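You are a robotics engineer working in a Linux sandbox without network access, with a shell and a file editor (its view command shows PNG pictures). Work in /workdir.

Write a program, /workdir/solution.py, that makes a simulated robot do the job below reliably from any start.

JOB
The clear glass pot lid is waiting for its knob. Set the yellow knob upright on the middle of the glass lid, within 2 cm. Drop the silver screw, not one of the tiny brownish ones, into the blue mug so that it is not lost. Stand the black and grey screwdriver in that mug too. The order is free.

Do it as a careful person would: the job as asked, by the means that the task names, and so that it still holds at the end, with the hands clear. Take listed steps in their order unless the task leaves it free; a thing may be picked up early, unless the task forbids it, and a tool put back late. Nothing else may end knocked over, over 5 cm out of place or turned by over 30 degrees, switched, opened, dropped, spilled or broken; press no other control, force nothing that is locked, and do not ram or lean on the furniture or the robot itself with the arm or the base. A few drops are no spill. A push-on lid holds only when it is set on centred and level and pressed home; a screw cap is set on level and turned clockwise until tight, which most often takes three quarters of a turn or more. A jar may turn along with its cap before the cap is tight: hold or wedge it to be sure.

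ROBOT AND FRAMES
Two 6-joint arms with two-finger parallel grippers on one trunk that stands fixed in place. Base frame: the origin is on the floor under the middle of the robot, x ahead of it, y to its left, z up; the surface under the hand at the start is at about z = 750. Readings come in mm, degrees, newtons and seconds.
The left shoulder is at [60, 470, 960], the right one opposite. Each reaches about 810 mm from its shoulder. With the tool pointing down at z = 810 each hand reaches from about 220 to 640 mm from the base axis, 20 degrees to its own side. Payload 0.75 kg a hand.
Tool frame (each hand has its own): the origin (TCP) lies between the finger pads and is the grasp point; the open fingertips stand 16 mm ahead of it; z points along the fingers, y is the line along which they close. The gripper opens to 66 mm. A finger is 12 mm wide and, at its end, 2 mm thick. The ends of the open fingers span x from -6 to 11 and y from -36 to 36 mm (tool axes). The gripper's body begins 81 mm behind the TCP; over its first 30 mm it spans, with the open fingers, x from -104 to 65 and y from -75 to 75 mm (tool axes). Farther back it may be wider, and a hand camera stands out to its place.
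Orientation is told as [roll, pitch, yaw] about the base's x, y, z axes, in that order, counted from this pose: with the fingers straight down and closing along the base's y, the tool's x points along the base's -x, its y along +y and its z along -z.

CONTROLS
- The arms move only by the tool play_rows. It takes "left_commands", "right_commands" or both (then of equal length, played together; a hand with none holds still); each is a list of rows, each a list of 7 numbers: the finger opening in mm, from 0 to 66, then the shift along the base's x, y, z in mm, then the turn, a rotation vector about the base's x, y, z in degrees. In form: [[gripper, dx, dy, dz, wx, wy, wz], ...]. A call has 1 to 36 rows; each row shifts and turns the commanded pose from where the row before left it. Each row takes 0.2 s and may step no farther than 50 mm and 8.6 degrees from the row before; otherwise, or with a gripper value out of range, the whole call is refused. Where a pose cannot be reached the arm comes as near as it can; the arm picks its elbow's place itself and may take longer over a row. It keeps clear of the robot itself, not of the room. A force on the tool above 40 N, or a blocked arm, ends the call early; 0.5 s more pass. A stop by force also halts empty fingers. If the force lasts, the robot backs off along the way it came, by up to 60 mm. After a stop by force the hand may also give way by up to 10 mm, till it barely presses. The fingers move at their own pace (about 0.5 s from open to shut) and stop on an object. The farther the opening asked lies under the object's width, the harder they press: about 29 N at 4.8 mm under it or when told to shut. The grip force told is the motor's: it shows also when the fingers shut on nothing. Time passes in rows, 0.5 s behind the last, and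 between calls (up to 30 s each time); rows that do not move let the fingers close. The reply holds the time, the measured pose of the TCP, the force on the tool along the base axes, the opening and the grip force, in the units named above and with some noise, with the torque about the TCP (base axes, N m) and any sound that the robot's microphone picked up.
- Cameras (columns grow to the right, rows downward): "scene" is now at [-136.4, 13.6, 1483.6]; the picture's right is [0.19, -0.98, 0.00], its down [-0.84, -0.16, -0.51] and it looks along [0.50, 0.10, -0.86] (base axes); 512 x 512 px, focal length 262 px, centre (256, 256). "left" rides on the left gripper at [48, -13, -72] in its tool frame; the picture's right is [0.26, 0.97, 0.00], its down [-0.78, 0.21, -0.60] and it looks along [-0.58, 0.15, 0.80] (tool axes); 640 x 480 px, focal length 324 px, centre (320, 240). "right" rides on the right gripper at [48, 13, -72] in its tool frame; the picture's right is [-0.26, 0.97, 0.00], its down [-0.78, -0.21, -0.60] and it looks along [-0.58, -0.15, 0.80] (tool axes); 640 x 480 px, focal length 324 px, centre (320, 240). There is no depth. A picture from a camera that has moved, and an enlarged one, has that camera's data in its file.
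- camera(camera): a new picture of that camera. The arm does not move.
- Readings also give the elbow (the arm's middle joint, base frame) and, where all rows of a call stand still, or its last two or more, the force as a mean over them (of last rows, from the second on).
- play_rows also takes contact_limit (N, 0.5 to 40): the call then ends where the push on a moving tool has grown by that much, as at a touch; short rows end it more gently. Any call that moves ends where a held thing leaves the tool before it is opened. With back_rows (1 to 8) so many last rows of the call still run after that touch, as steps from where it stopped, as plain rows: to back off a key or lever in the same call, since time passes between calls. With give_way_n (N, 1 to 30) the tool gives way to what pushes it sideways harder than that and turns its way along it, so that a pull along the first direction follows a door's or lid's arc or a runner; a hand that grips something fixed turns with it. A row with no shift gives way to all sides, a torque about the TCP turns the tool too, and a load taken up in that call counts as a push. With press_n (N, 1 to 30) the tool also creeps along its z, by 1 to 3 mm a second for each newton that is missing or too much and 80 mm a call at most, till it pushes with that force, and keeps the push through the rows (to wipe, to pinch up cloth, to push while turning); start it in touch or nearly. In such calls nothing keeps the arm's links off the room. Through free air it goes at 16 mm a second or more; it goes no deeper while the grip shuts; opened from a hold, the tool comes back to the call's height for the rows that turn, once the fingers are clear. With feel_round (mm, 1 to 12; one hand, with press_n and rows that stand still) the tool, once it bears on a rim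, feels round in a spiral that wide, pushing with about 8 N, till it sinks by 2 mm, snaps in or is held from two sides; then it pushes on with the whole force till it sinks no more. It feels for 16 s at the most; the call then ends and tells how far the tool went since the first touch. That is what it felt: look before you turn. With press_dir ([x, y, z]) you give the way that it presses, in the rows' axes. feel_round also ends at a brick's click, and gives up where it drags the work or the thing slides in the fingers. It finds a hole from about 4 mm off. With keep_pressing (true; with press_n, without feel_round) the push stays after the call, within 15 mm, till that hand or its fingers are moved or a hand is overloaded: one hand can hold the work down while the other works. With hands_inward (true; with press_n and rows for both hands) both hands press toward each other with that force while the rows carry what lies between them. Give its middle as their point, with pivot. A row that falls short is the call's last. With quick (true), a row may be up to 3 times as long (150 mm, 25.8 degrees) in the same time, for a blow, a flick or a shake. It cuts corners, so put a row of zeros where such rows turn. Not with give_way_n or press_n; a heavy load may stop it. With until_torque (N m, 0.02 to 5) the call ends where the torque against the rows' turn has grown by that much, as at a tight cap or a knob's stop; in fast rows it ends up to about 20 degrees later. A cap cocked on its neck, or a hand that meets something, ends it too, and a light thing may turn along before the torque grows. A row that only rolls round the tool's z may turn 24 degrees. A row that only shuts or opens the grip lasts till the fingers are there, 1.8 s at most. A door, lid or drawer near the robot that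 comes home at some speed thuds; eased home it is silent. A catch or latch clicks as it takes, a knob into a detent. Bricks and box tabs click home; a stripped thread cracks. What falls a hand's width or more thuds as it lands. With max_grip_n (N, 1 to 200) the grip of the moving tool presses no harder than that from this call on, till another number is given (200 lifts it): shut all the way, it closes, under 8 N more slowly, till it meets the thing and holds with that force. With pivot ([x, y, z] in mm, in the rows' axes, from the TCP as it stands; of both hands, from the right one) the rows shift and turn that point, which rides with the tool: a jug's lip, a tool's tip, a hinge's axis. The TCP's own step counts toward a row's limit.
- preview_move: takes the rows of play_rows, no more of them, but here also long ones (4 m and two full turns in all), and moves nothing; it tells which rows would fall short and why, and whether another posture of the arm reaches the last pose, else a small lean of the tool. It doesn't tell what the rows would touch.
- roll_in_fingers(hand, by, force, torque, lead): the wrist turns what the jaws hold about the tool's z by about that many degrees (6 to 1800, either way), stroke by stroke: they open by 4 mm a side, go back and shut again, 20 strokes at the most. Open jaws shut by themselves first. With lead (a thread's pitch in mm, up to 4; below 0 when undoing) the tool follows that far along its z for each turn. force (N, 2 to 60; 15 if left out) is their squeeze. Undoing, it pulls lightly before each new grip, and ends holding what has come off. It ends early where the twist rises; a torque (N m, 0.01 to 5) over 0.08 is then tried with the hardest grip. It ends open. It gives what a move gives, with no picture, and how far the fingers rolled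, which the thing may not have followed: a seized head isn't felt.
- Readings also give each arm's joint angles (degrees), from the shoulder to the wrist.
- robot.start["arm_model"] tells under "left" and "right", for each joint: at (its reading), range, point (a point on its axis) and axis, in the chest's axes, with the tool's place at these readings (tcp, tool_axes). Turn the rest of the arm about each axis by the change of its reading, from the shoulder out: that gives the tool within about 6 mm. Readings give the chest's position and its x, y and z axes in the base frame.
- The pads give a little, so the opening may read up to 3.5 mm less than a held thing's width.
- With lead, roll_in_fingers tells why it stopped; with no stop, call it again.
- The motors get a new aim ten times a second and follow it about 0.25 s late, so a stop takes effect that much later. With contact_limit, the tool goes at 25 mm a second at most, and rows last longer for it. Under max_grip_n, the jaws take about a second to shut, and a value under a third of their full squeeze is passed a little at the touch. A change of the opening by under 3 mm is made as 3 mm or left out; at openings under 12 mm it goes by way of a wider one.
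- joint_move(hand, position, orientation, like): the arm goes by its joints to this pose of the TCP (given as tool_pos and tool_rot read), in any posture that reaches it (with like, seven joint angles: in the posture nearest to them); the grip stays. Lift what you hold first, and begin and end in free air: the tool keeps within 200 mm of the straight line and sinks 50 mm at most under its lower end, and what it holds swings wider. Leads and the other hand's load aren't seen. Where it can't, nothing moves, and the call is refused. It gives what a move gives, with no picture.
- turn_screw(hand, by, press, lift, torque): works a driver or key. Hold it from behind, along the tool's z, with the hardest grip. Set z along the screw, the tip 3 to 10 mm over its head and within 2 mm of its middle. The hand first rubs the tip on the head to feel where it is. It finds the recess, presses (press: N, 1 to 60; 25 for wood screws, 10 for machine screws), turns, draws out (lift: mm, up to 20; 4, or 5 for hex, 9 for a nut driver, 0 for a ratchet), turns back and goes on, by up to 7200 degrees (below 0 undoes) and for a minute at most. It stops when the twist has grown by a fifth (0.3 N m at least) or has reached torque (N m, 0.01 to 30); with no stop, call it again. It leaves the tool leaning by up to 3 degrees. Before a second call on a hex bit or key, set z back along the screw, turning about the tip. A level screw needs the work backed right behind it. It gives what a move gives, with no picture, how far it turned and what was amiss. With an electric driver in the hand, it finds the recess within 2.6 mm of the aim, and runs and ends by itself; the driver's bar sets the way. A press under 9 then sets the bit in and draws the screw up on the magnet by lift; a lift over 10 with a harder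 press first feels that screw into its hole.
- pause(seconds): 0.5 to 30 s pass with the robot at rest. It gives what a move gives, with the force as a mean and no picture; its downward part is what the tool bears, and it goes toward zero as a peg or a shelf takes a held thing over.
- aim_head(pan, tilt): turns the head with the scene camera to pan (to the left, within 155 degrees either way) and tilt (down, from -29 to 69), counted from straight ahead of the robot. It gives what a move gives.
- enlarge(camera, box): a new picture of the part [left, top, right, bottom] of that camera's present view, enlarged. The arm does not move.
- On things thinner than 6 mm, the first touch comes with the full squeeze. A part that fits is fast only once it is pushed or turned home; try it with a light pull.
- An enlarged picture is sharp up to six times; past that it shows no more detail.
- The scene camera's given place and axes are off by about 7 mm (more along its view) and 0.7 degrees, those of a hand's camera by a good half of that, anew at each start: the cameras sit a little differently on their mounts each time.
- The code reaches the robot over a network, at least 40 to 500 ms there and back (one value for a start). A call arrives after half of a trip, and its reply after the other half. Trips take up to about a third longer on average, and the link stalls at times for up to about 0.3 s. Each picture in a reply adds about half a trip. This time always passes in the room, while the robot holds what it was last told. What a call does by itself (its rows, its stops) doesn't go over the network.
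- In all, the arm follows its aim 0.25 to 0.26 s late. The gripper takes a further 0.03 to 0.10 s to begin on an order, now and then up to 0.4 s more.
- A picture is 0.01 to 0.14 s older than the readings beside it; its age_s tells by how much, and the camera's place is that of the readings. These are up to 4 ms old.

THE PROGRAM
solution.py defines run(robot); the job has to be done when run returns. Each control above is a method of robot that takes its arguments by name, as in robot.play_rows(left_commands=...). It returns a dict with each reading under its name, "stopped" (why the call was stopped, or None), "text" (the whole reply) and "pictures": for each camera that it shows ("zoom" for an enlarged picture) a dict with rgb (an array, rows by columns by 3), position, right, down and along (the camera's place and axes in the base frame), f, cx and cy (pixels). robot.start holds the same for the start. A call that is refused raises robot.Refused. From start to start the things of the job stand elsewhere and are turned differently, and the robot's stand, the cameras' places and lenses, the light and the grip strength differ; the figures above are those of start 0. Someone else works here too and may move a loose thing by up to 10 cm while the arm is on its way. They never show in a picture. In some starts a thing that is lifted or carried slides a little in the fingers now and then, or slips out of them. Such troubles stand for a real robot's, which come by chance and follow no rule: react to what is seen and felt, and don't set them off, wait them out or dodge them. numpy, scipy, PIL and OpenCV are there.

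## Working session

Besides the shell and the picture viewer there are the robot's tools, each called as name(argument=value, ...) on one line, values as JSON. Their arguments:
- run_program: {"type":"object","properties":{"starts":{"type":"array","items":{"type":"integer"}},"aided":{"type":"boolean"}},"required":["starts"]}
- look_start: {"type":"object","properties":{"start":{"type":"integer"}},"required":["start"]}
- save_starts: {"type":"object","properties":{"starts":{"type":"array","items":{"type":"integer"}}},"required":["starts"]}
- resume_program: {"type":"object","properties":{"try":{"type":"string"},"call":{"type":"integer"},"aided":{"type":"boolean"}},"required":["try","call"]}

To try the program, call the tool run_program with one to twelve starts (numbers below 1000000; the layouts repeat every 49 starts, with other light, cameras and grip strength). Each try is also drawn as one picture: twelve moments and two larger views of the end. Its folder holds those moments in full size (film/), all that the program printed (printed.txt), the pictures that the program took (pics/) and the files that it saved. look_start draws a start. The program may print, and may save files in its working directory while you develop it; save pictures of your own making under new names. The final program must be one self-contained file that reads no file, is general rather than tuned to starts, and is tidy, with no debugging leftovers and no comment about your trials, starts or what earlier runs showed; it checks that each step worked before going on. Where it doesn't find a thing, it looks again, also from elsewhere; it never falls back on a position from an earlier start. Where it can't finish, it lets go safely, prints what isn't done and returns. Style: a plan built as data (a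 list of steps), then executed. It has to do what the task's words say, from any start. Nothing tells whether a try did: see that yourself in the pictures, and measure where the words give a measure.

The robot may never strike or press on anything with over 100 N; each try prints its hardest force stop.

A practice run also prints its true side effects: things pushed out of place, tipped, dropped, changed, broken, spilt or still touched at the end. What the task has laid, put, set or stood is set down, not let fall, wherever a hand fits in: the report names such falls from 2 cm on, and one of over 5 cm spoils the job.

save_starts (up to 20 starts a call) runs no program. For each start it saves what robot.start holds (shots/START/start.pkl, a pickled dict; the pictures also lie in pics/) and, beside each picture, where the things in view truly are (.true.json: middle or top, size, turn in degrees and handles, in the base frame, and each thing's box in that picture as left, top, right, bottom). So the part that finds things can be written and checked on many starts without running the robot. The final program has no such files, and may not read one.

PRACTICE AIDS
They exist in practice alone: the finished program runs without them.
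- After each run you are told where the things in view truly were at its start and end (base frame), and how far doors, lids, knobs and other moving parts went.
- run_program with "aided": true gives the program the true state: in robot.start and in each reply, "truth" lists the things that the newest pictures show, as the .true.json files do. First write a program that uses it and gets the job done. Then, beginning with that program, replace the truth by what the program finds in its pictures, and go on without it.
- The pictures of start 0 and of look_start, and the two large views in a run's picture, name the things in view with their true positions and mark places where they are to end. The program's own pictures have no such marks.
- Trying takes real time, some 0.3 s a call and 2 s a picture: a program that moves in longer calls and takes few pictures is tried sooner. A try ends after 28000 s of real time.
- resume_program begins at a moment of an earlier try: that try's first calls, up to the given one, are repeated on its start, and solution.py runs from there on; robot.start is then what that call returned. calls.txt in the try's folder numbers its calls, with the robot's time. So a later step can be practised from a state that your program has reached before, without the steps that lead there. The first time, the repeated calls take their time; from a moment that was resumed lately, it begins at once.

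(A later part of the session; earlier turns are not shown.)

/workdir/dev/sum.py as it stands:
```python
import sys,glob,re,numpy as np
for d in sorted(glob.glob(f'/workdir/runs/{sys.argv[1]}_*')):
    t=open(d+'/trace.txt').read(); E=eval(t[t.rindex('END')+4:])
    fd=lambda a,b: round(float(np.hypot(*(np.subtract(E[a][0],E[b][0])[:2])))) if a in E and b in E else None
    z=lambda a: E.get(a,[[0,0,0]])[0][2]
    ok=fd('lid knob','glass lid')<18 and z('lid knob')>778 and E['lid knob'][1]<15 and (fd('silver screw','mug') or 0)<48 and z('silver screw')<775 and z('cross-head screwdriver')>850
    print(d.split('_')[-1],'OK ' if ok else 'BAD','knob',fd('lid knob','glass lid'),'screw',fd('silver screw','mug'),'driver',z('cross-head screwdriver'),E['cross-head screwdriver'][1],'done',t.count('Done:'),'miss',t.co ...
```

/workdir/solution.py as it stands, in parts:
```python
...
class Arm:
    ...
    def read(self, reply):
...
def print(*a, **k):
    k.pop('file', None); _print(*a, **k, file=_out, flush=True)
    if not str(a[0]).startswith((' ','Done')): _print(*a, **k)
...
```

run_program(starts=[22,23,24,27,31,33,34,14], aided=true)

```text
start 22: the program ran to its end; ended at 373 s after 268 calls; force stops 0; side effects: none; picture: runs/026_start22/film.png
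truly, at the start (base frame, mm): lid knob middle [434.0, 387.0, 762.0], turned -101.0 degrees; glass lid middle [490.0, 232.0, 761.0], turned 34.0 degrees; silver screw middle [361.0, 162.0, 757.0], turned -135.0 degrees; mug middle [442.0, -228.0, 797.0], turned -63.0 degrees; cross-head screwdriver middle [350.0, -102.0, 762.0], turned 0.0 degrees; round base cover middle [641.0, -8.0, 848.0], turned -90.0 degrees; electric pot middle [610.0, -9.0, 802.0], turned -90.0 degrees
truly, at the end (base frame, mm): lid knob middle [491.0, 226.0, 783.0], turned 149.0 degrees; glass lid middle [490.0, 232.0, 761.0], turned 34.0 degrees; silver screw middle [429.0, -214.0, 760.0], turned 132.0 degrees; mug middle [442.0, -228.0, 797.0], turned -63.0 degrees; cross-head screwdriver middle [448.0, -217.0, 869.0], turned 33.0 degrees; power bank middle [516.0, 579.0, 762.0], turned -85.0 degrees; microfibre cloth middle [596.0, -430.0, 772.0], its own corners [[626.0, -342.0, 753.0], [708.0, -510.0, 757.0], [566.0, -511.0, 759.0], [538.0, -350.0, 753.0]], 38% lying open; click pen middle [622.0, 480.0, 758.0], turned -104.0 degrees
truly, parts that move: power bank button slides from 0 (shut) to 1 (open) mm: -0 at the start, -0 to -0 on the way, -0 at the end; pot switch turns from -12 (shut) to 12 (open) degrees: -12 at the start, -12 to -12 on the way, -12 at the end

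start 23: the program ran to its end; ended at 394 s after 302 calls; force stops 0; side effects: none; picture: runs/026_start23/film.png
truly, at the start (base frame, mm): lid knob middle [375.0, 182.0, 762.0], turned -45.0 degrees; glass lid middle [551.0, 217.0, 761.0], turned -34.0 degrees; silver screw middle [412.0, 47.0, 757.0], turned -39.0 degrees; mug middle [460.0, -108.0, 797.0], turned -90.0 degrees; cross-head screwdriver middle [350.0, -102.0, 762.0], turned 0.0 degrees; round base cover middle [641.0, -8.0, 848.0], turned -90.0 degrees; black screw middle [641.0, -8.0, 844.0], turned -90.0 degrees; electric pot middle [610.0, -9.0, 802.0], turned -90.0 degrees
truly, at the end (base frame, mm): lid knob middle [553.0, 215.0, 783.0], turned -29.0 degrees; glass lid middle [551.0, 217.0, 761.0], turned -34.0 degrees; silver screw middle [456.0, -83.0, 760.0], turned -80.0 degrees; mug middle [460.0, -107.0, 797.0], turned -90.0 degrees; cross-head screwdriver middle [473.0, -86.0, 869.0], turned 4.0 degrees; power bank middle [516.0, 579.0, 762.0], turned -85.0 degrees; microfibre cloth middle [596.0, -430.0, 772.0], its own corners [[626.0, -342.0, 753.0], [708.0, -510.0, 757.0], [566.0, -511.0, 759.0], [538.0, -350.0, 753.0]], 38% lying open; click pen middle [622.0, 480.0, 758.0], turned -104.0 degrees
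truly, parts that move: power bank button slides from 0 (shut) to 1 (open) mm: -0 at the start, -0 to -0 on the way, -0 at the end; pot switch turns from -12 (shut) to 12 (open) degrees: -12 at the start, -12 to -12 on the way, -12 at the end; cook lever slides from 0 (shut) to 12 (open) mm: -0 at the start, -0 to -0 on the way, -0 at the end; lid latch turns from 0 (shut) to 60 (open) degrees: -0 at the start, -0 to -0 on the way, -0 at the end

start 24: the program ran to its end; ended at 388 s after 288 calls; force stops 0; side effects: none; picture: runs/026_start24/film.png
truly, at the start (base frame, mm): lid knob middle [416.0, 330.0, 762.0], turned -179.0 degrees; glass lid middle [465.0, 181.0, 761.0], turned 84.0 degrees; silver screw middle [348.0, 101.0, 757.0], turned -177.0 degrees; mug middle [509.0, -181.0, 797.0], turned -30.0 degrees; cross-head screwdriver middle [350.0, -102.0, 762.0], turned 0.0 degrees; round base cover middle [641.0, -8.0, 848.0], turned -90.0 degrees; electric pot middle [610.0, -9.0, 802.0], turned -90.0 degrees; click pen middle [622.0, 480.0, 758.0], turned -104.0 degrees; power bank middle [516.0, 580.0, 762.0], turned -85.0 degrees
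truly, at the end (base frame, mm): lid knob middle [466.0, 179.0, 783.0], turned 154.0 degrees; glass lid middle [465.0, 181.0, 761.0], turned 84.0 degrees; silver screw middle [490.0, -172.0, 760.0], turned 125.0 degrees; mug middle [509.0, -181.0, 797.0], turned -30.0 degrees; cross-head screwdriver middle [507.0, -146.0, 870.0], turned -4.0 degrees; power bank middle [516.0, 580.0, 762.0], turned -85.0 degrees; microfibre cloth middle [596.0, -430.0, 772.0], its own corners [[626.0, -342.0, 753.0], [708.0, -510.0, 757.0], [566.0, -510.0, 759.0], [538.0, -350.0, 753.0]], 38% lying open; click pen middle [622.0, 480.0, 758.0], turned -104.0 degrees
truly, parts that move: power bank button slides from 0 (shut) to 1 (open) mm: -0 at the start, -0 to -0 on the way, -0 at the end; pen button slides from 0 (shut) to 5 (open) mm: -0 at the start, -0 to -0 on the way, -0 at the end; pot switch turns from -12 (shut) to 12 (open) degrees: -12 at the start, -12 to -12 on the way, -12 at the end; rice cooker lid turns from 0 (shut) to 93 (open) degrees: -0 at the start, -0 to -0 on the way, -0 at the end; lid latch turns from 0 (shut) to 60 (open) degrees: -0 at the start, -0 to -0 on the way, -0 at the end; cook lever slides from 0 (shut) to 12 (open) mm: -0 at the start, -0 to -0 on the way, -0 at the end

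start 27: the program ran to its end; ended at 362 s after 207 calls; force stops 0; side effects: none; picture: runs/026_start27/film.png
truly, at the start (base frame, mm): lid knob middle [345.0, 368.0, 762.0], turned -132.0 degrees; glass lid middle [370.0, 214.0, 761.0], turned 106.0 degrees; silver screw middle [388.0, -23.0, 757.0], turned -121.0 degrees; mug middle [460.0, -108.0, 797.0], turned -90.0 degrees; cross-head screwdriver middle [350.0, -102.0, 762.0], turned 0.0 degrees; round base cover middle [641.0, -8.0, 848.0], turned -90.0 degrees; black screw middle [641.0, -8.0, 844.0], turned -90.0 degrees; electric pot middle [610.0, -9.0, 802.0], turned -90.0 degrees; pot switch middle [670.0, 73.0, 826.0], turned to -12.0 degrees (shut -12.0, open 12.0)
truly, at the end (base frame, mm): lid knob middle [371.0, 213.0, 783.0], turned 135.0 degrees; glass lid middle [370.0, 214.0, 761.0], turned 106.0 degrees; mug middle [460.0, -108.0, 797.0], turned -90.0 degrees; cross-head screwdriver middle [469.0, -62.0, 867.0], turned 1.0 degrees; power bank middle [516.0, 580.0, 762.0], turned -85.0 degrees; microfibre cloth middle [596.0, -430.0, 772.0], its own corners [[626.0, -342.0, 753.0], [708.0, -510.0, 757.0], [566.0, -510.0, 759.0], [538.0, -350.0, 753.0]], 38% lying open; click pen middle [622.0, 480.0, 758.0], turned -104.0 degrees
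truly, parts that move: pot switch turns from -12 (shut) to 12 (open) degrees: -12 at the start, -12 to -12 on the way, -12 at the end; power bank button slides from 0 (shut) to 1 (open) mm: -0 at the start, -0 to -0 on the way, -0 at the end; pen button slides from 0 (shut) to 5 (open) mm: -0 at the start, -0 to -0 on the way, -0 at the end; lid latch turns from 0 (shut) to 60 (open) degrees: -0 at the start, -0 to -0 on the way, -0 at the end; cook lever slides from 0 (shut) to 12 (open) mm: -0 at the start, -0 to -0 on the way, -0 at the end

start 31: the program ran to its end; ended at 443 s after 330 calls; force stops 0; side effects: none; picture: runs/026_start31/film.png
truly, at the start (base frame, mm): lid knob middle [307.0, 434.0, 762.0], turned 16.0 degrees; glass lid middle [544.0, 200.0, 761.0], turned 172.0 degrees; silver screw middle [341.0, 137.0, 757.0], turned 68.0 degrees; mug middle [511.0, -224.0, 797.0], turned -117.0 degrees; cross-head screwdriver middle [350.0, -102.0, 762.0], turned 0.0 degrees; round base cover middle [641.0, -8.0, 848.0], turned -90.0 degrees; black screw middle [641.0, -8.0, 844.0], turned -90.0 degrees; electric pot middle [610.0, -9.0, 802.0], turned -90.0 degrees
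truly, at the end (base frame, mm): lid knob middle [550.0, 201.0, 783.0], turned 152.0 degrees; glass lid middle [544.0, 200.0, 761.0], turned 172.0 degrees; silver screw middle [519.0, -206.0, 760.0], turned 94.0 degrees; mug middle [511.0, -224.0, 797.0], turned -117.0 degrees; cross-head screwdriver middle [505.0, -236.0, 873.0], turned -52.0 degrees; power bank middle [516.0, 579.0, 762.0], turned -85.0 degrees; microfibre cloth middle [596.0, -430.0, 772.0], its own corners [[626.0, -342.0, 753.0], [708.0, -510.0, 757.0], [566.0, -511.0, 759.0], [538.0, -350.0, 753.0]], 38% lying open; click pen middle [622.0, 480.0, 758.0], turned -104.0 degrees
truly, parts that move: power bank button slides from 0 (shut) to 1 (open) mm: -0 at the start, -0 to -0 on the way, -0 at the end; pen button slides from 0 (shut) to 5 (open) mm: -0 at the start, -0 to -0 on the way, -0 at the end; pot switch turns from -12 (shut) to 12 (open) degrees: -12 at the start, -12 to -12 on the way, -12 at the end; lid latch turns from 0 (shut) to 60 (open) degrees: -0 at the start, -0 to -0 on the way, -0 at the end; rice cooker lid turns from 0 (shut) to 93 (open) degrees: -0 at the start, -0 to -0 on the way, -0 at the end; cook lever slides from 0 (shut) to 12 (open) mm: -0 at the start, -0 to -0 on the way, -0 at the end
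Setback: the knob is not where it was.

start 33: the program ran to its end; ended at 383 s after 246 calls; force stops 0; side effects: none; picture: runs/026_start33/film.png
truly, at the start (base frame, mm): lid knob middle [391.0, 470.0, 762.0], turned -70.0 degrees; glass lid middle [570.0, 230.0, 761.0], turned -39.0 degrees; silver screw middle [417.0, -7.0, 757.0], turned -47.0 degrees; mug middle [543.0, -183.0, 797.0], turned -75.0 degrees; cross-head screwdriver middle [350.0, -102.0, 762.0], turned 0.0 degrees; round base cover middle [641.0, -8.0, 848.0], turned -90.0 degrees; black screw middle [641.0, -8.0, 844.0], turned -90.0 degrees; electric pot middle [610.0, -9.0, 802.0], turned -90.0 degrees; click pen middle [622.0, 480.0, 758.0], turned -104.0 degrees; power bank middle [516.0, 579.0, 762.0], turned -85.0 degrees; power bank button middle [526.0, 637.0, 775.0], slid to -0.0 (shut 0.0, open 1.0)
truly, at the end (base frame, mm): lid knob middle [574.0, 231.0, 783.0], turned -28.0 degrees; glass lid middle [570.0, 230.0, 761.0], turned -39.0 degrees; mug middle [543.0, -183.0, 797.0], turned -75.0 degrees; cross-head screwdriver middle [530.0, -167.0, 869.0], turned -2.0 degrees; power bank middle [516.0, 579.0, 762.0], turned -85.0 degrees; microfibre cloth middle [596.0, -430.0, 772.0], its own corners [[626.0, -342.0, 753.0], [708.0, -510.0, 757.0], [566.0, -511.0, 759.0], [538.0, -350.0, 753.0]], 38% lying open; click pen middle [622.0, 480.0, 758.0], turned -104.0 degrees
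truly, parts that move: power bank button slides from 0 (shut) to 1 (open) mm: -0 at the start, -0 to -0 on the way, -0 at the end; pen button slides from 0 (shut) to 5 (open) mm: -0 at the start, -0 to -0 on the way, -0 at the end; rice cooker lid turns from 0 (shut) to 93 (open) degrees: -0 at the start, -0 to -0 on the way, -0 at the end; cook lever slides from 0 (shut) to 12 (open) mm: -0 at the start, -0 to -0 on the way, -0 at the end; lid latch turns from 0 (shut) to 60 (open) degrees: -0 at the start, -0 to -0 on the way, -0 at the end
Setback: the right arm was stopped: stopped in row 9 (right hand): the held thing left the tool; the commanded pose is now the measured one.
Setback: the load slipped out of the fingers.

start 34: the program ran to its end; ended at 356 s after 284 calls; force stops 0; side effects: none; picture: runs/026_start34/film.png
truly, at the start (base frame, mm): lid knob middle [327.0, 445.0, 762.0], turned 99.0 degrees; glass lid middle [497.0, 233.0, 761.0], turned -85.0 degrees; silver screw middle [387.0, 170.0, 757.0], turned 8.0 degrees; mug middle [509.0, -152.0, 797.0], turned -108.0 degrees; cross-head screwdriver middle [350.0, -52.0, 762.0], turned 0.0 degrees; round base cover middle [641.0, 42.0, 848.0], turned -90.0 degrees; black screw middle [641.0, 42.0, 844.0], turned -90.0 degrees; electric pot middle [610.0, 41.0, 802.0], turned -90.0 degrees; pot switch middle [670.0, 123.0, 826.0], turned to -12.0 degrees (shut -12.0, open 12.0)
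truly, at the end (base frame, mm): lid knob middle [497.0, 234.0, 783.0], turned 151.0 degrees; glass lid middle [497.0, 233.0, 761.0], turned -85.0 degrees; silver screw middle [511.0, -129.0, 760.0], turned 78.0 degrees; mug middle [509.0, -152.0, 797.0], turned -108.0 degrees; cross-head screwdriver middle [530.0, -133.0, 869.0], turned 1.0 degrees; power bank middle [516.0, 629.0, 762.0], turned -85.0 degrees; microfibre cloth middle [596.0, -380.0, 772.0], its own corners [[626.0, -292.0, 753.0], [708.0, -460.0, 757.0], [566.0, -461.0, 759.0], [538.0, -300.0, 753.0]], 38% lying open; click pen middle [622.0, 530.0, 758.0], turned -104.0 degrees
truly, parts that move: pot switch turns from -12 (shut) to 12 (open) degrees: -12 at the start, -12 to -12 on the way, -12 at the end; power bank button slides from 0 (shut) to 1 (open) mm: -0 at the start, -0 to -0 on the way, -0 at the end; cook lever slides from 0 (shut) to 12 (open) mm: -0 at the start, -0 to -0 on the way, -0 at the end; rice cooker lid turns from 0 (shut) to 93 (open) degrees: -0 at the start, -0 to -0 on the way, -0 at the end; lid latch turns from 0 (shut) to 60 (open) degrees: -0 at the start, -0 to -0 on the way, -0 at the end

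start 14: the program ran to its end; ended at 439 s after 291 calls; force stops 0; side effects: none; picture: runs/026_start14/film.png
truly, at the start (base frame, mm): lid knob middle [217.0, 359.0, 762.0], turned -51.0 degrees; glass lid middle [518.0, 210.0, 761.0], turned 160.0 degrees; silver screw middle [392.0, 150.0, 757.0], turned -14.0 degrees; mug middle [443.0, -189.0, 797.0], turned 25.0 degrees; cross-head screwdriver middle [300.0, -102.0, 762.0], turned 0.0 degrees; round base cover middle [591.0, -8.0, 848.0], turned -90.0 degrees; electric pot middle [560.0, -9.0, 802.0], turned -90.0 degrees; pot switch middle [620.0, 73.0, 826.0], turned to -12.0 degrees (shut -12.0, open 12.0)
truly, at the end (base frame, mm): lid knob middle [524.0, 206.0, 783.0], turned 153.0 degrees; glass lid middle [518.0, 210.0, 761.0], turned 160.0 degrees; silver screw middle [422.0, -188.0, 760.0], turned -69.0 degrees; mug middle [443.0, -189.0, 797.0], turned 25.0 degrees; cross-head screwdriver middle [432.0, -166.0, 867.0], turned -4.0 degrees; power bank middle [466.0, 579.0, 762.0], turned -85.0 degrees; microfibre cloth middle [546.0, -430.0, 772.0], its own corners [[576.0, -342.0, 753.0], [658.0, -510.0, 757.0], [516.0, -511.0, 759.0], [488.0, -350.0, 753.0]], 38% lying open; click pen middle [572.0, 480.0, 758.0], turned -104.0 degrees
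truly, parts that move: pot switch turns from -12 (shut) to 12 (open) degrees: -12 at the start, -12 to -12 on the way, -12 at the end; power bank button slides from 0 (shut) to 1 (open) mm: -0 at the start, -0 to -0 on the way, -0 at the end; pen button slides from 0 (shut) to 5 (open) mm: -0 at the start, -0 to -0 on the way, -0 at the end; lid latch turns from 0 (shut) to 60 (open) degrees: -0 at the start, -0 to -0 on the way, -0 at the end; cook lever slides from 0 (shut) to 12 (open) mm: -0 at the start, -0 to -0 on the way, -0 at the end; rice cooker lid turns from 0 (shut) to 93 (open) degrees: -0 at the start, -0 to -0 on the way, -0 at the end
```

```bash
cd /workdir && python3 dev/sum.py 026; grep -n -B14 -A14 "Setback" runs/026_start33/trace.txt | cut -c1-200; grep -n -B8 -A4 "Setback" runs/026_start31/trace.txt runs/025_start19/trace.txt -h | cut -c1-160
```

```text
start14 OK  knob 7 screw 21 driver 867.0 162 done 3 miss 0 speck ['0.448'] touch [774, 804, 766, 766, 764, 770, 770, 769, 912]
start22 OK  knob 6 screw 19 driver 869.0 180 done 3 miss 0 speck ['0.423'] touch [773, 801, 768, 768, 768, 768, 768, 767, 910]
start23 OK  knob 3 screw 24 driver 869.0 180 done 3 miss 0 speck ['0.337'] touch [773, 798, 766, 768, 766, 770, 775, 770, 770, 770, 916]
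start24 OK  knob 2 screw 21 driver 870.0 167 done 3 miss 0 speck ['0.281'] touch [773, 795, 764, 764, 764, 763, 767, 767, 767, 909]
start27 OK  knob 1 screw 27 driver 867.0 162 done 3 miss 0 speck ['0.422'] touch [773, 798, 771, 770, 771, 908]
start31 OK  knob 6 screw 20 driver 873.0 167 done 3 miss 1 speck ['0.335'] touch [772, 797, 765, 765, 764, 765, 765, 765, 765, 766, 905]
start33 OK  knob 4 screw 14 driver 869.0 180 done 3 miss 0 speck ['0.311'] touch [773, 805, 769, 768, 766, 772, 892]
start34 OK  knob 1 screw 23 driver 869.0 180 done 3 miss 0 speck ['0.369'] touch [773, 803, 766, 766, 766, 766, 768, 768, 768, 917]
69-   [154] find_mug [ 537. -161.  845.] ax [0. 0. 1.] s0.89 v1.00
70-   [154] find_driver [349. -65. 762.] ax [0. 1. 0.] s0.77 v1.00
71-   choose right 1.2 [ 90. -10.   0.]
72-   [157] find_driver [356. -58. 762.] ax [-0.1  1.   0. ] s0.69 v0.75
73-   choose right 0.4 [ 93. -15.   0.]
74-   [160] find_driver [354. -59. 762.] ax [-0.1  1.   0. ] s0.65 v0.69
75-   [162] find_driver [350. -59. 762.] ax [-0.1  1.   0. ] s0.61 v0.66
76-   [172] touch None [349.9 -55.6 765.7] z/lag/F 768.1/-1/-2 765.9/-1/-1 765.9/2/2 765.8/4/6 765.7/6/8 765.6/8/10 765.7/0/1
77-      [174] true cross-head screwdriver [353.0, -103.0, 762.0] yaw -1.0 tilt 88
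78-   [174] grip right 0 -> 4.8 at [350.8 -55.7 765.1]
79-   pinch shift (tool axes) [ 0.2 -1.   0.5] width 4.8
80-      [176] true cross-head screwdriver [352.0, -103.0, 781.0] yaw -2.0 tilt 91
81-      [177] true cross-head screwdriver [370.0, 1.0, 762.0] yaw -10.0 tilt 88
82-      [177] stopped stopped in row 9 (right hand): the held thing left the tool; the commanded pose  {'left_tool_pos': [251.1, 470.4, 1000.4], 'left_force': [-1.0, 0.3, -0.2], 'left_joint angles': 
83:Setback: the right arm was stopped: stopped in row 9 (right hand): the held thing left the tool; the commanded pose is now the measured one.
84-   [179] grip right 0 -> 0.0 at [350.2 -56.7 931.3]
85:Setback: the load slipped out of the fingers.
86-   [180] grip right 14 -> 13.9 at [350.2 -56.7 931.8]
87-   [188] find_mug [ 537. -161.  845.] ax [0. 0. 1.] s0.89 v1.00
88-   [188] find_driver [375.  37. 762.] ax [0.2 1.  0. ] s0.81 v1.00
89-   choose right 24.6 [ 80.  10. -20.]
90-   [191] find_driver [378.  59. 762.] ax [0.1 1.  0. ] s0.65 v0.80
91-   choose right 21.1 [ 84.  10. -10.]
92-   [194] find_driver [377.  49. 762.] ax [0.1 1.  0. ] s0.62 v0.65
93-   [196] find_driver [372.  47. 762.] ax [0.1 1.  0. ] s0.63 v0.64
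94-   [206] touch None [370.4  49.3 771.8] z/lag/F 776.3/2/-0 772.6/0/-0 771.7/2/-0 771.7/4/5 771.6/6/8 771.6/8/9 771.8/0/-2
95-      [208] true cross-head screwdriver [373.0, 0.0, 762.0] yaw -10.0 tilt 88
96-   [208] grip right 0 -> 5.0 at [370.4  50.2 771.5]
97-   pinch shift (tool axes) [0.1 0.2 0.3] width 5.0
98-      [210] true cross-head screwdriver [372.0, 0.0, 782.0] yaw -10.0 tilt 88
99-      [211] true cross-head screwdriver [371.0, 1.0, 918.0] yaw -8.0 tilt 88
4-   [28] find_knob [315. 442. 753.] ax [-1.  -0.3  0. ] s0.85 v1.00
5-   choose left 1.0 [-30   5   0]
6-   choose left 0.3 [17.1  5.   0. ]
7-   [32] find_knob [310. 445. 753.] ax [-1.  -0.2  0. ] s0.98 v1.00
8-   choose left 0.3 [14.2  5.   0. ]
9-   [35] find_knob [308. 441. 753.] ax [-1.  -0.2  0. ] s0.98 v1.00
10-      [36] true lid knob [255.0, 380.0, 762.0] yaw 11.0 tilt 0
11-   [37] find_knob None
12:Setback: the knob is not where it was.
13-   [45] find_lid [555.5 201.  752. ] ax [0. 0. 1.] s0.98 v1.00
14-   [45] find_knob [261. 387. 753.] ax [-1.  -0.2  0. ] s0.85 v1.00
15-   choose left 1.0 [-30   5   0]
16-   choose left 2.8 [-167.3    5.     0. ]
--
69-   choose left 0.0 [-60   0   0]
70-   choose right 0.0 [60  0  0]
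71-   [164] find_screw_closely [311.  -12.6 763.3] ax [-0. -0. -1.] s0.68 v1.00
72-   choose right 0.0 [60  0  0]
73-   [167] find_screw_closely [311.9 -14.2 763.3] ax [-0. -0. -1.] s0.72 v1.00
74-   [169] follow [306.6 -10.5 763.3] ax [-0. -0. -1.] s0.75 [0.75, 0.6, 0.31]
75-      [170] true silver screw [361.0, 23.0, 753.0] yaw -46.0 tilt 79
76-   [171] follow None [0.75, 0.6, 0.31]
77:Setback: the screw is not where it was.
78-   [179] find_mug [ 476. -213.  845.] ax [0. 0. 1.] s0.91 v1.00
79-   choose left None
80-   choose right 2.0 [30 14  0]
81-   [180] find_screw [362.9  21.1 757. ] ax [0. 0. 1.] s54.60 v1.00
```

```bash
cd /workdir && cat mk.sh && ./mk.sh && python3 - <<'E'
import ast,re,collections
s=open('/workdir/solution.py').read(); t=ast.parse(s)
words=collections.Counter(re.findall(r'[A-Za-z_]\w*',s))
for n in ast.walk(t):
    names=[]
    if isinstance(n,(ast.FunctionDef,ast.ClassDef)): names=[n.name]
    elif isinstance(n,ast.Name) and isinstance(n.ctx,ast.Store): names=[n.id]
    elif isinstance(n,ast.Attribute) and isinstance(n.ctx,ast.Store): names=[n.attr]
    elif isinstance(n,ast.alias): names=[n.asname or n.name]
    for x in names:
        if words[x]<2: print('unused',x,getattr(n,'lineno',0))
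for f in ast.walk(t):
    if isinstance(f,ast.FunctionDef):
        loads={n.id for n in ast.walk(f) if isinstance(n,ast.Name) and isinstance(n.ctx,ast.Load)}
        st={n.id for n in ast.walk(f) if isinstance(n,ast.Name) and isinstance(n.ctx,ast.Store)}|{a.arg for a in f.args.args}
        for x in st-loads-{'_','self','cls'}: print('local unused',f.name,x)
print([ (i+1,len(l)) for i,l in enumerate(s.splitlines()) if len(l)>120], re.findall(r'truth|open\(|print\(',s))
E
sed -n '1,/^def screw_spots/p' src/d_find.py
```

```text
#!/bin/bash
cd /workdir; cat src/[a-h]_*.py "$@" > solution.py; python3 -m py_compile solution.py && wc -l solution.py
1374 solution.py
unused __call__ 628
local unused __call__ half
[] ['print(', 'print(']


# ---------------------------------------------------------------- finding the things
# A profile lists (distance along the axis, radius). Each finder takes a picture, the middle of
# the area to search and its half size, and returns a Find or None.

KNOB = [(-3, 26), (3, 25)]
LID = [(0, 79.5), (1, 79.5)]
MUG_MOUTH = [(-0.5, 39.5), (0, 39.5)]
MUG_BOTTOM = [(-0.5, 33), (0, 33)]
SCREW = [(-1.8, 2.4), (-0.3, 3.9), (1.4, 3.9), (1.5, 1.9), (11.5, 1.9), (13.3, 1.1)]
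BUTT = 144.0
DRIVER = [(along - BUTT, radius) for along, radius in [
    (0, 7), (5, 12), (20, 14), (45, 14), (66, 12), (82, 10), (88, 10), (99, 13), (105, 12.5),
    (109, 8), (109.1, 2.8), (218, 2.8), (225, 0.8)]]
SCALES = np.arange(0.92, 1.11, 0.02)
LID_TOP = TABLE + 22
MUG_TOP, MUG_FLOOR = TABLE + 95, TABLE + 6


def level_axes(middle, span, step):
    return [heading(middle + offset) for offset in np.arange(-span, span + 0.1, step)]


def find_knob(picture, near, half, foot=TABLE):
    """The knob's disc; the axis runs along its ridge."""
    view = Overhead(picture, at_height(near, foot + 3), half, 1.0)
    yellow = view.yellow.copy()
    for window, patch in view.blobs(yellow > 0.7):
        if patch.sum() > 3800:
            yellow[window][grown(patch, 4)] = 0
    knob = view.match(yellow, KNOB, [UP], 5, SCALES).if_fits(0.5, 0.3)
    if not knob:
        return None
    top = Overhead(picture, knob.point + 14 * UP, 24, 0.4)
    inner = (top.away(knob.point) < 17) & ~grown(~top.seen | (blur(top.yellow, 4) < 0.3), 3)
    slopes = np.stack(np.gradient(blur(top.rgb, 1.5), axis=(0, 1)), -1)[inner].reshape(-1, 2)
    slopes = slopes / np.sqrt(np.linalg.norm(slopes, axis=1, keepdims=True) + 0.5)
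    knob.axis = np.r_[np.linalg.eigh(slopes.T @ slopes)[1][:, 0], 0]
    return knob


def find_lid(picture, near, half, scales=SCALES):
    """The glass makes the wood under it paler than the wood next to it."""
    view = Overhead(picture, at_height(near, TABLE + 2), half, 1.5)
    view.seen &= ~grown(view.yellow > 0.5, 3)
    wood = np.clip(cv2.dilate(blur(view.warmth * view.seen, 2), disc(15)), 0.4 * view.wood, view.wood)
    return view.match(ramp(view.warmth / wood, 0.9, 0.55), LID, [UP], 8, scales).if_fits(0.55, 0.18)


def find_mug(picture, near, half):
    """The middle of the mug's mouth: a pale disc edged with blue."""
    view = Overhead(picture, at_height(near, MUG_TOP), half, 1.0)
    by_blue = ndimage.distance_transform_edt(view.blue < 0.5) < 85
    return view.match(view.grey * by_blue, MUG_MOUTH, [UP], 6, SCALES).if_fits(0.55, 0.3)


def find_driver(picture, near, half):
    """The lying screwdriver, by the place on its shaft where it is gripped; the axis points to its tip."""
    wide = Overhead(picture, at_height(near, TABLE + 12), np.add(half, 100), 3.0)
    rough = wide.match(wide.grey, DRIVER, level_axes(0, 180, 4), 9)
    close = Overhead(picture, rough.point, 160, 1.0)
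    return close.match(close.grey, DRIVER, level_axes(bearing(rough.axis), 5, 1), 4, reach=20).if_fits(0.55, 0.4)


def find_held_driver(picture, backdrop, grip, axis, hinge):
    """The screwdriver in the fingers, which may have let it swing about the line along which they close.

    `backdrop` is the same scene without it: where that is grey too, the change in brightness counts."""
    view, behind = (Overhead(shown, grip, 260, 1.5) for shown in (picture, backdrop))
    change = ramp(np.abs(np.log((view.rgb.mean(-1) + 8) / (behind.rgb.mean(-1) + 8))), 0.2, 0.4)
    colour = view.grey * np.where(grown(behind.grey > 0.4, 1), change, 1)
    axes = [turn(hinge * angle) @ axis for angle in range(-24, 49, 2)]
    return view.match(colour, DRIVER, axes, 5, reach=45).if_fits(0.3, 0.5)


def speck_in_mug(picture, mug):
    """How much brighter the brightest speck on the mug's dark floor is than what surrounds it."""
    view = Overhead(picture, at_height(mug.point, MUG_FLOOR + 4), 55, 0.5)
    light = blur(np.log(view.rgb.mean(-1) + 8), 1)
    view.seen &= np.linalg.norm((picture.cast(view.points, MUG_TOP) - mug.point)[..., :2], axis=-1) < 33
    middle = view.match(-light, MUG_BOTTOM, [UP], 2, SCALES, reach=15).point
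    floor = ~grown(~view.seen, 4) & (view.away(middle) < 30)
    around = cv2.dilate(cv2.erode(np.where(floor, light, light.max()), disc(10)), disc(10))
    return float(blur((light - around) * floor, 2.5).max())


def detail_in_mouth(picture, mug):
    """How much light and dark show in the mug's mouth: little if it is empty, much with a handle in it."""
    view = Overhead(picture, mug.point, 50, 0.5)
    return float(np.sqrt(np.mean(np.hypot(*view.slopes())[view.away(mug.point) < 31] ** 2)))


def screw_spots(picture, near, half):
```

```bash
cd /workdir && ./mk.sh dev/trace.py
```

```text
1445 solution.py
```

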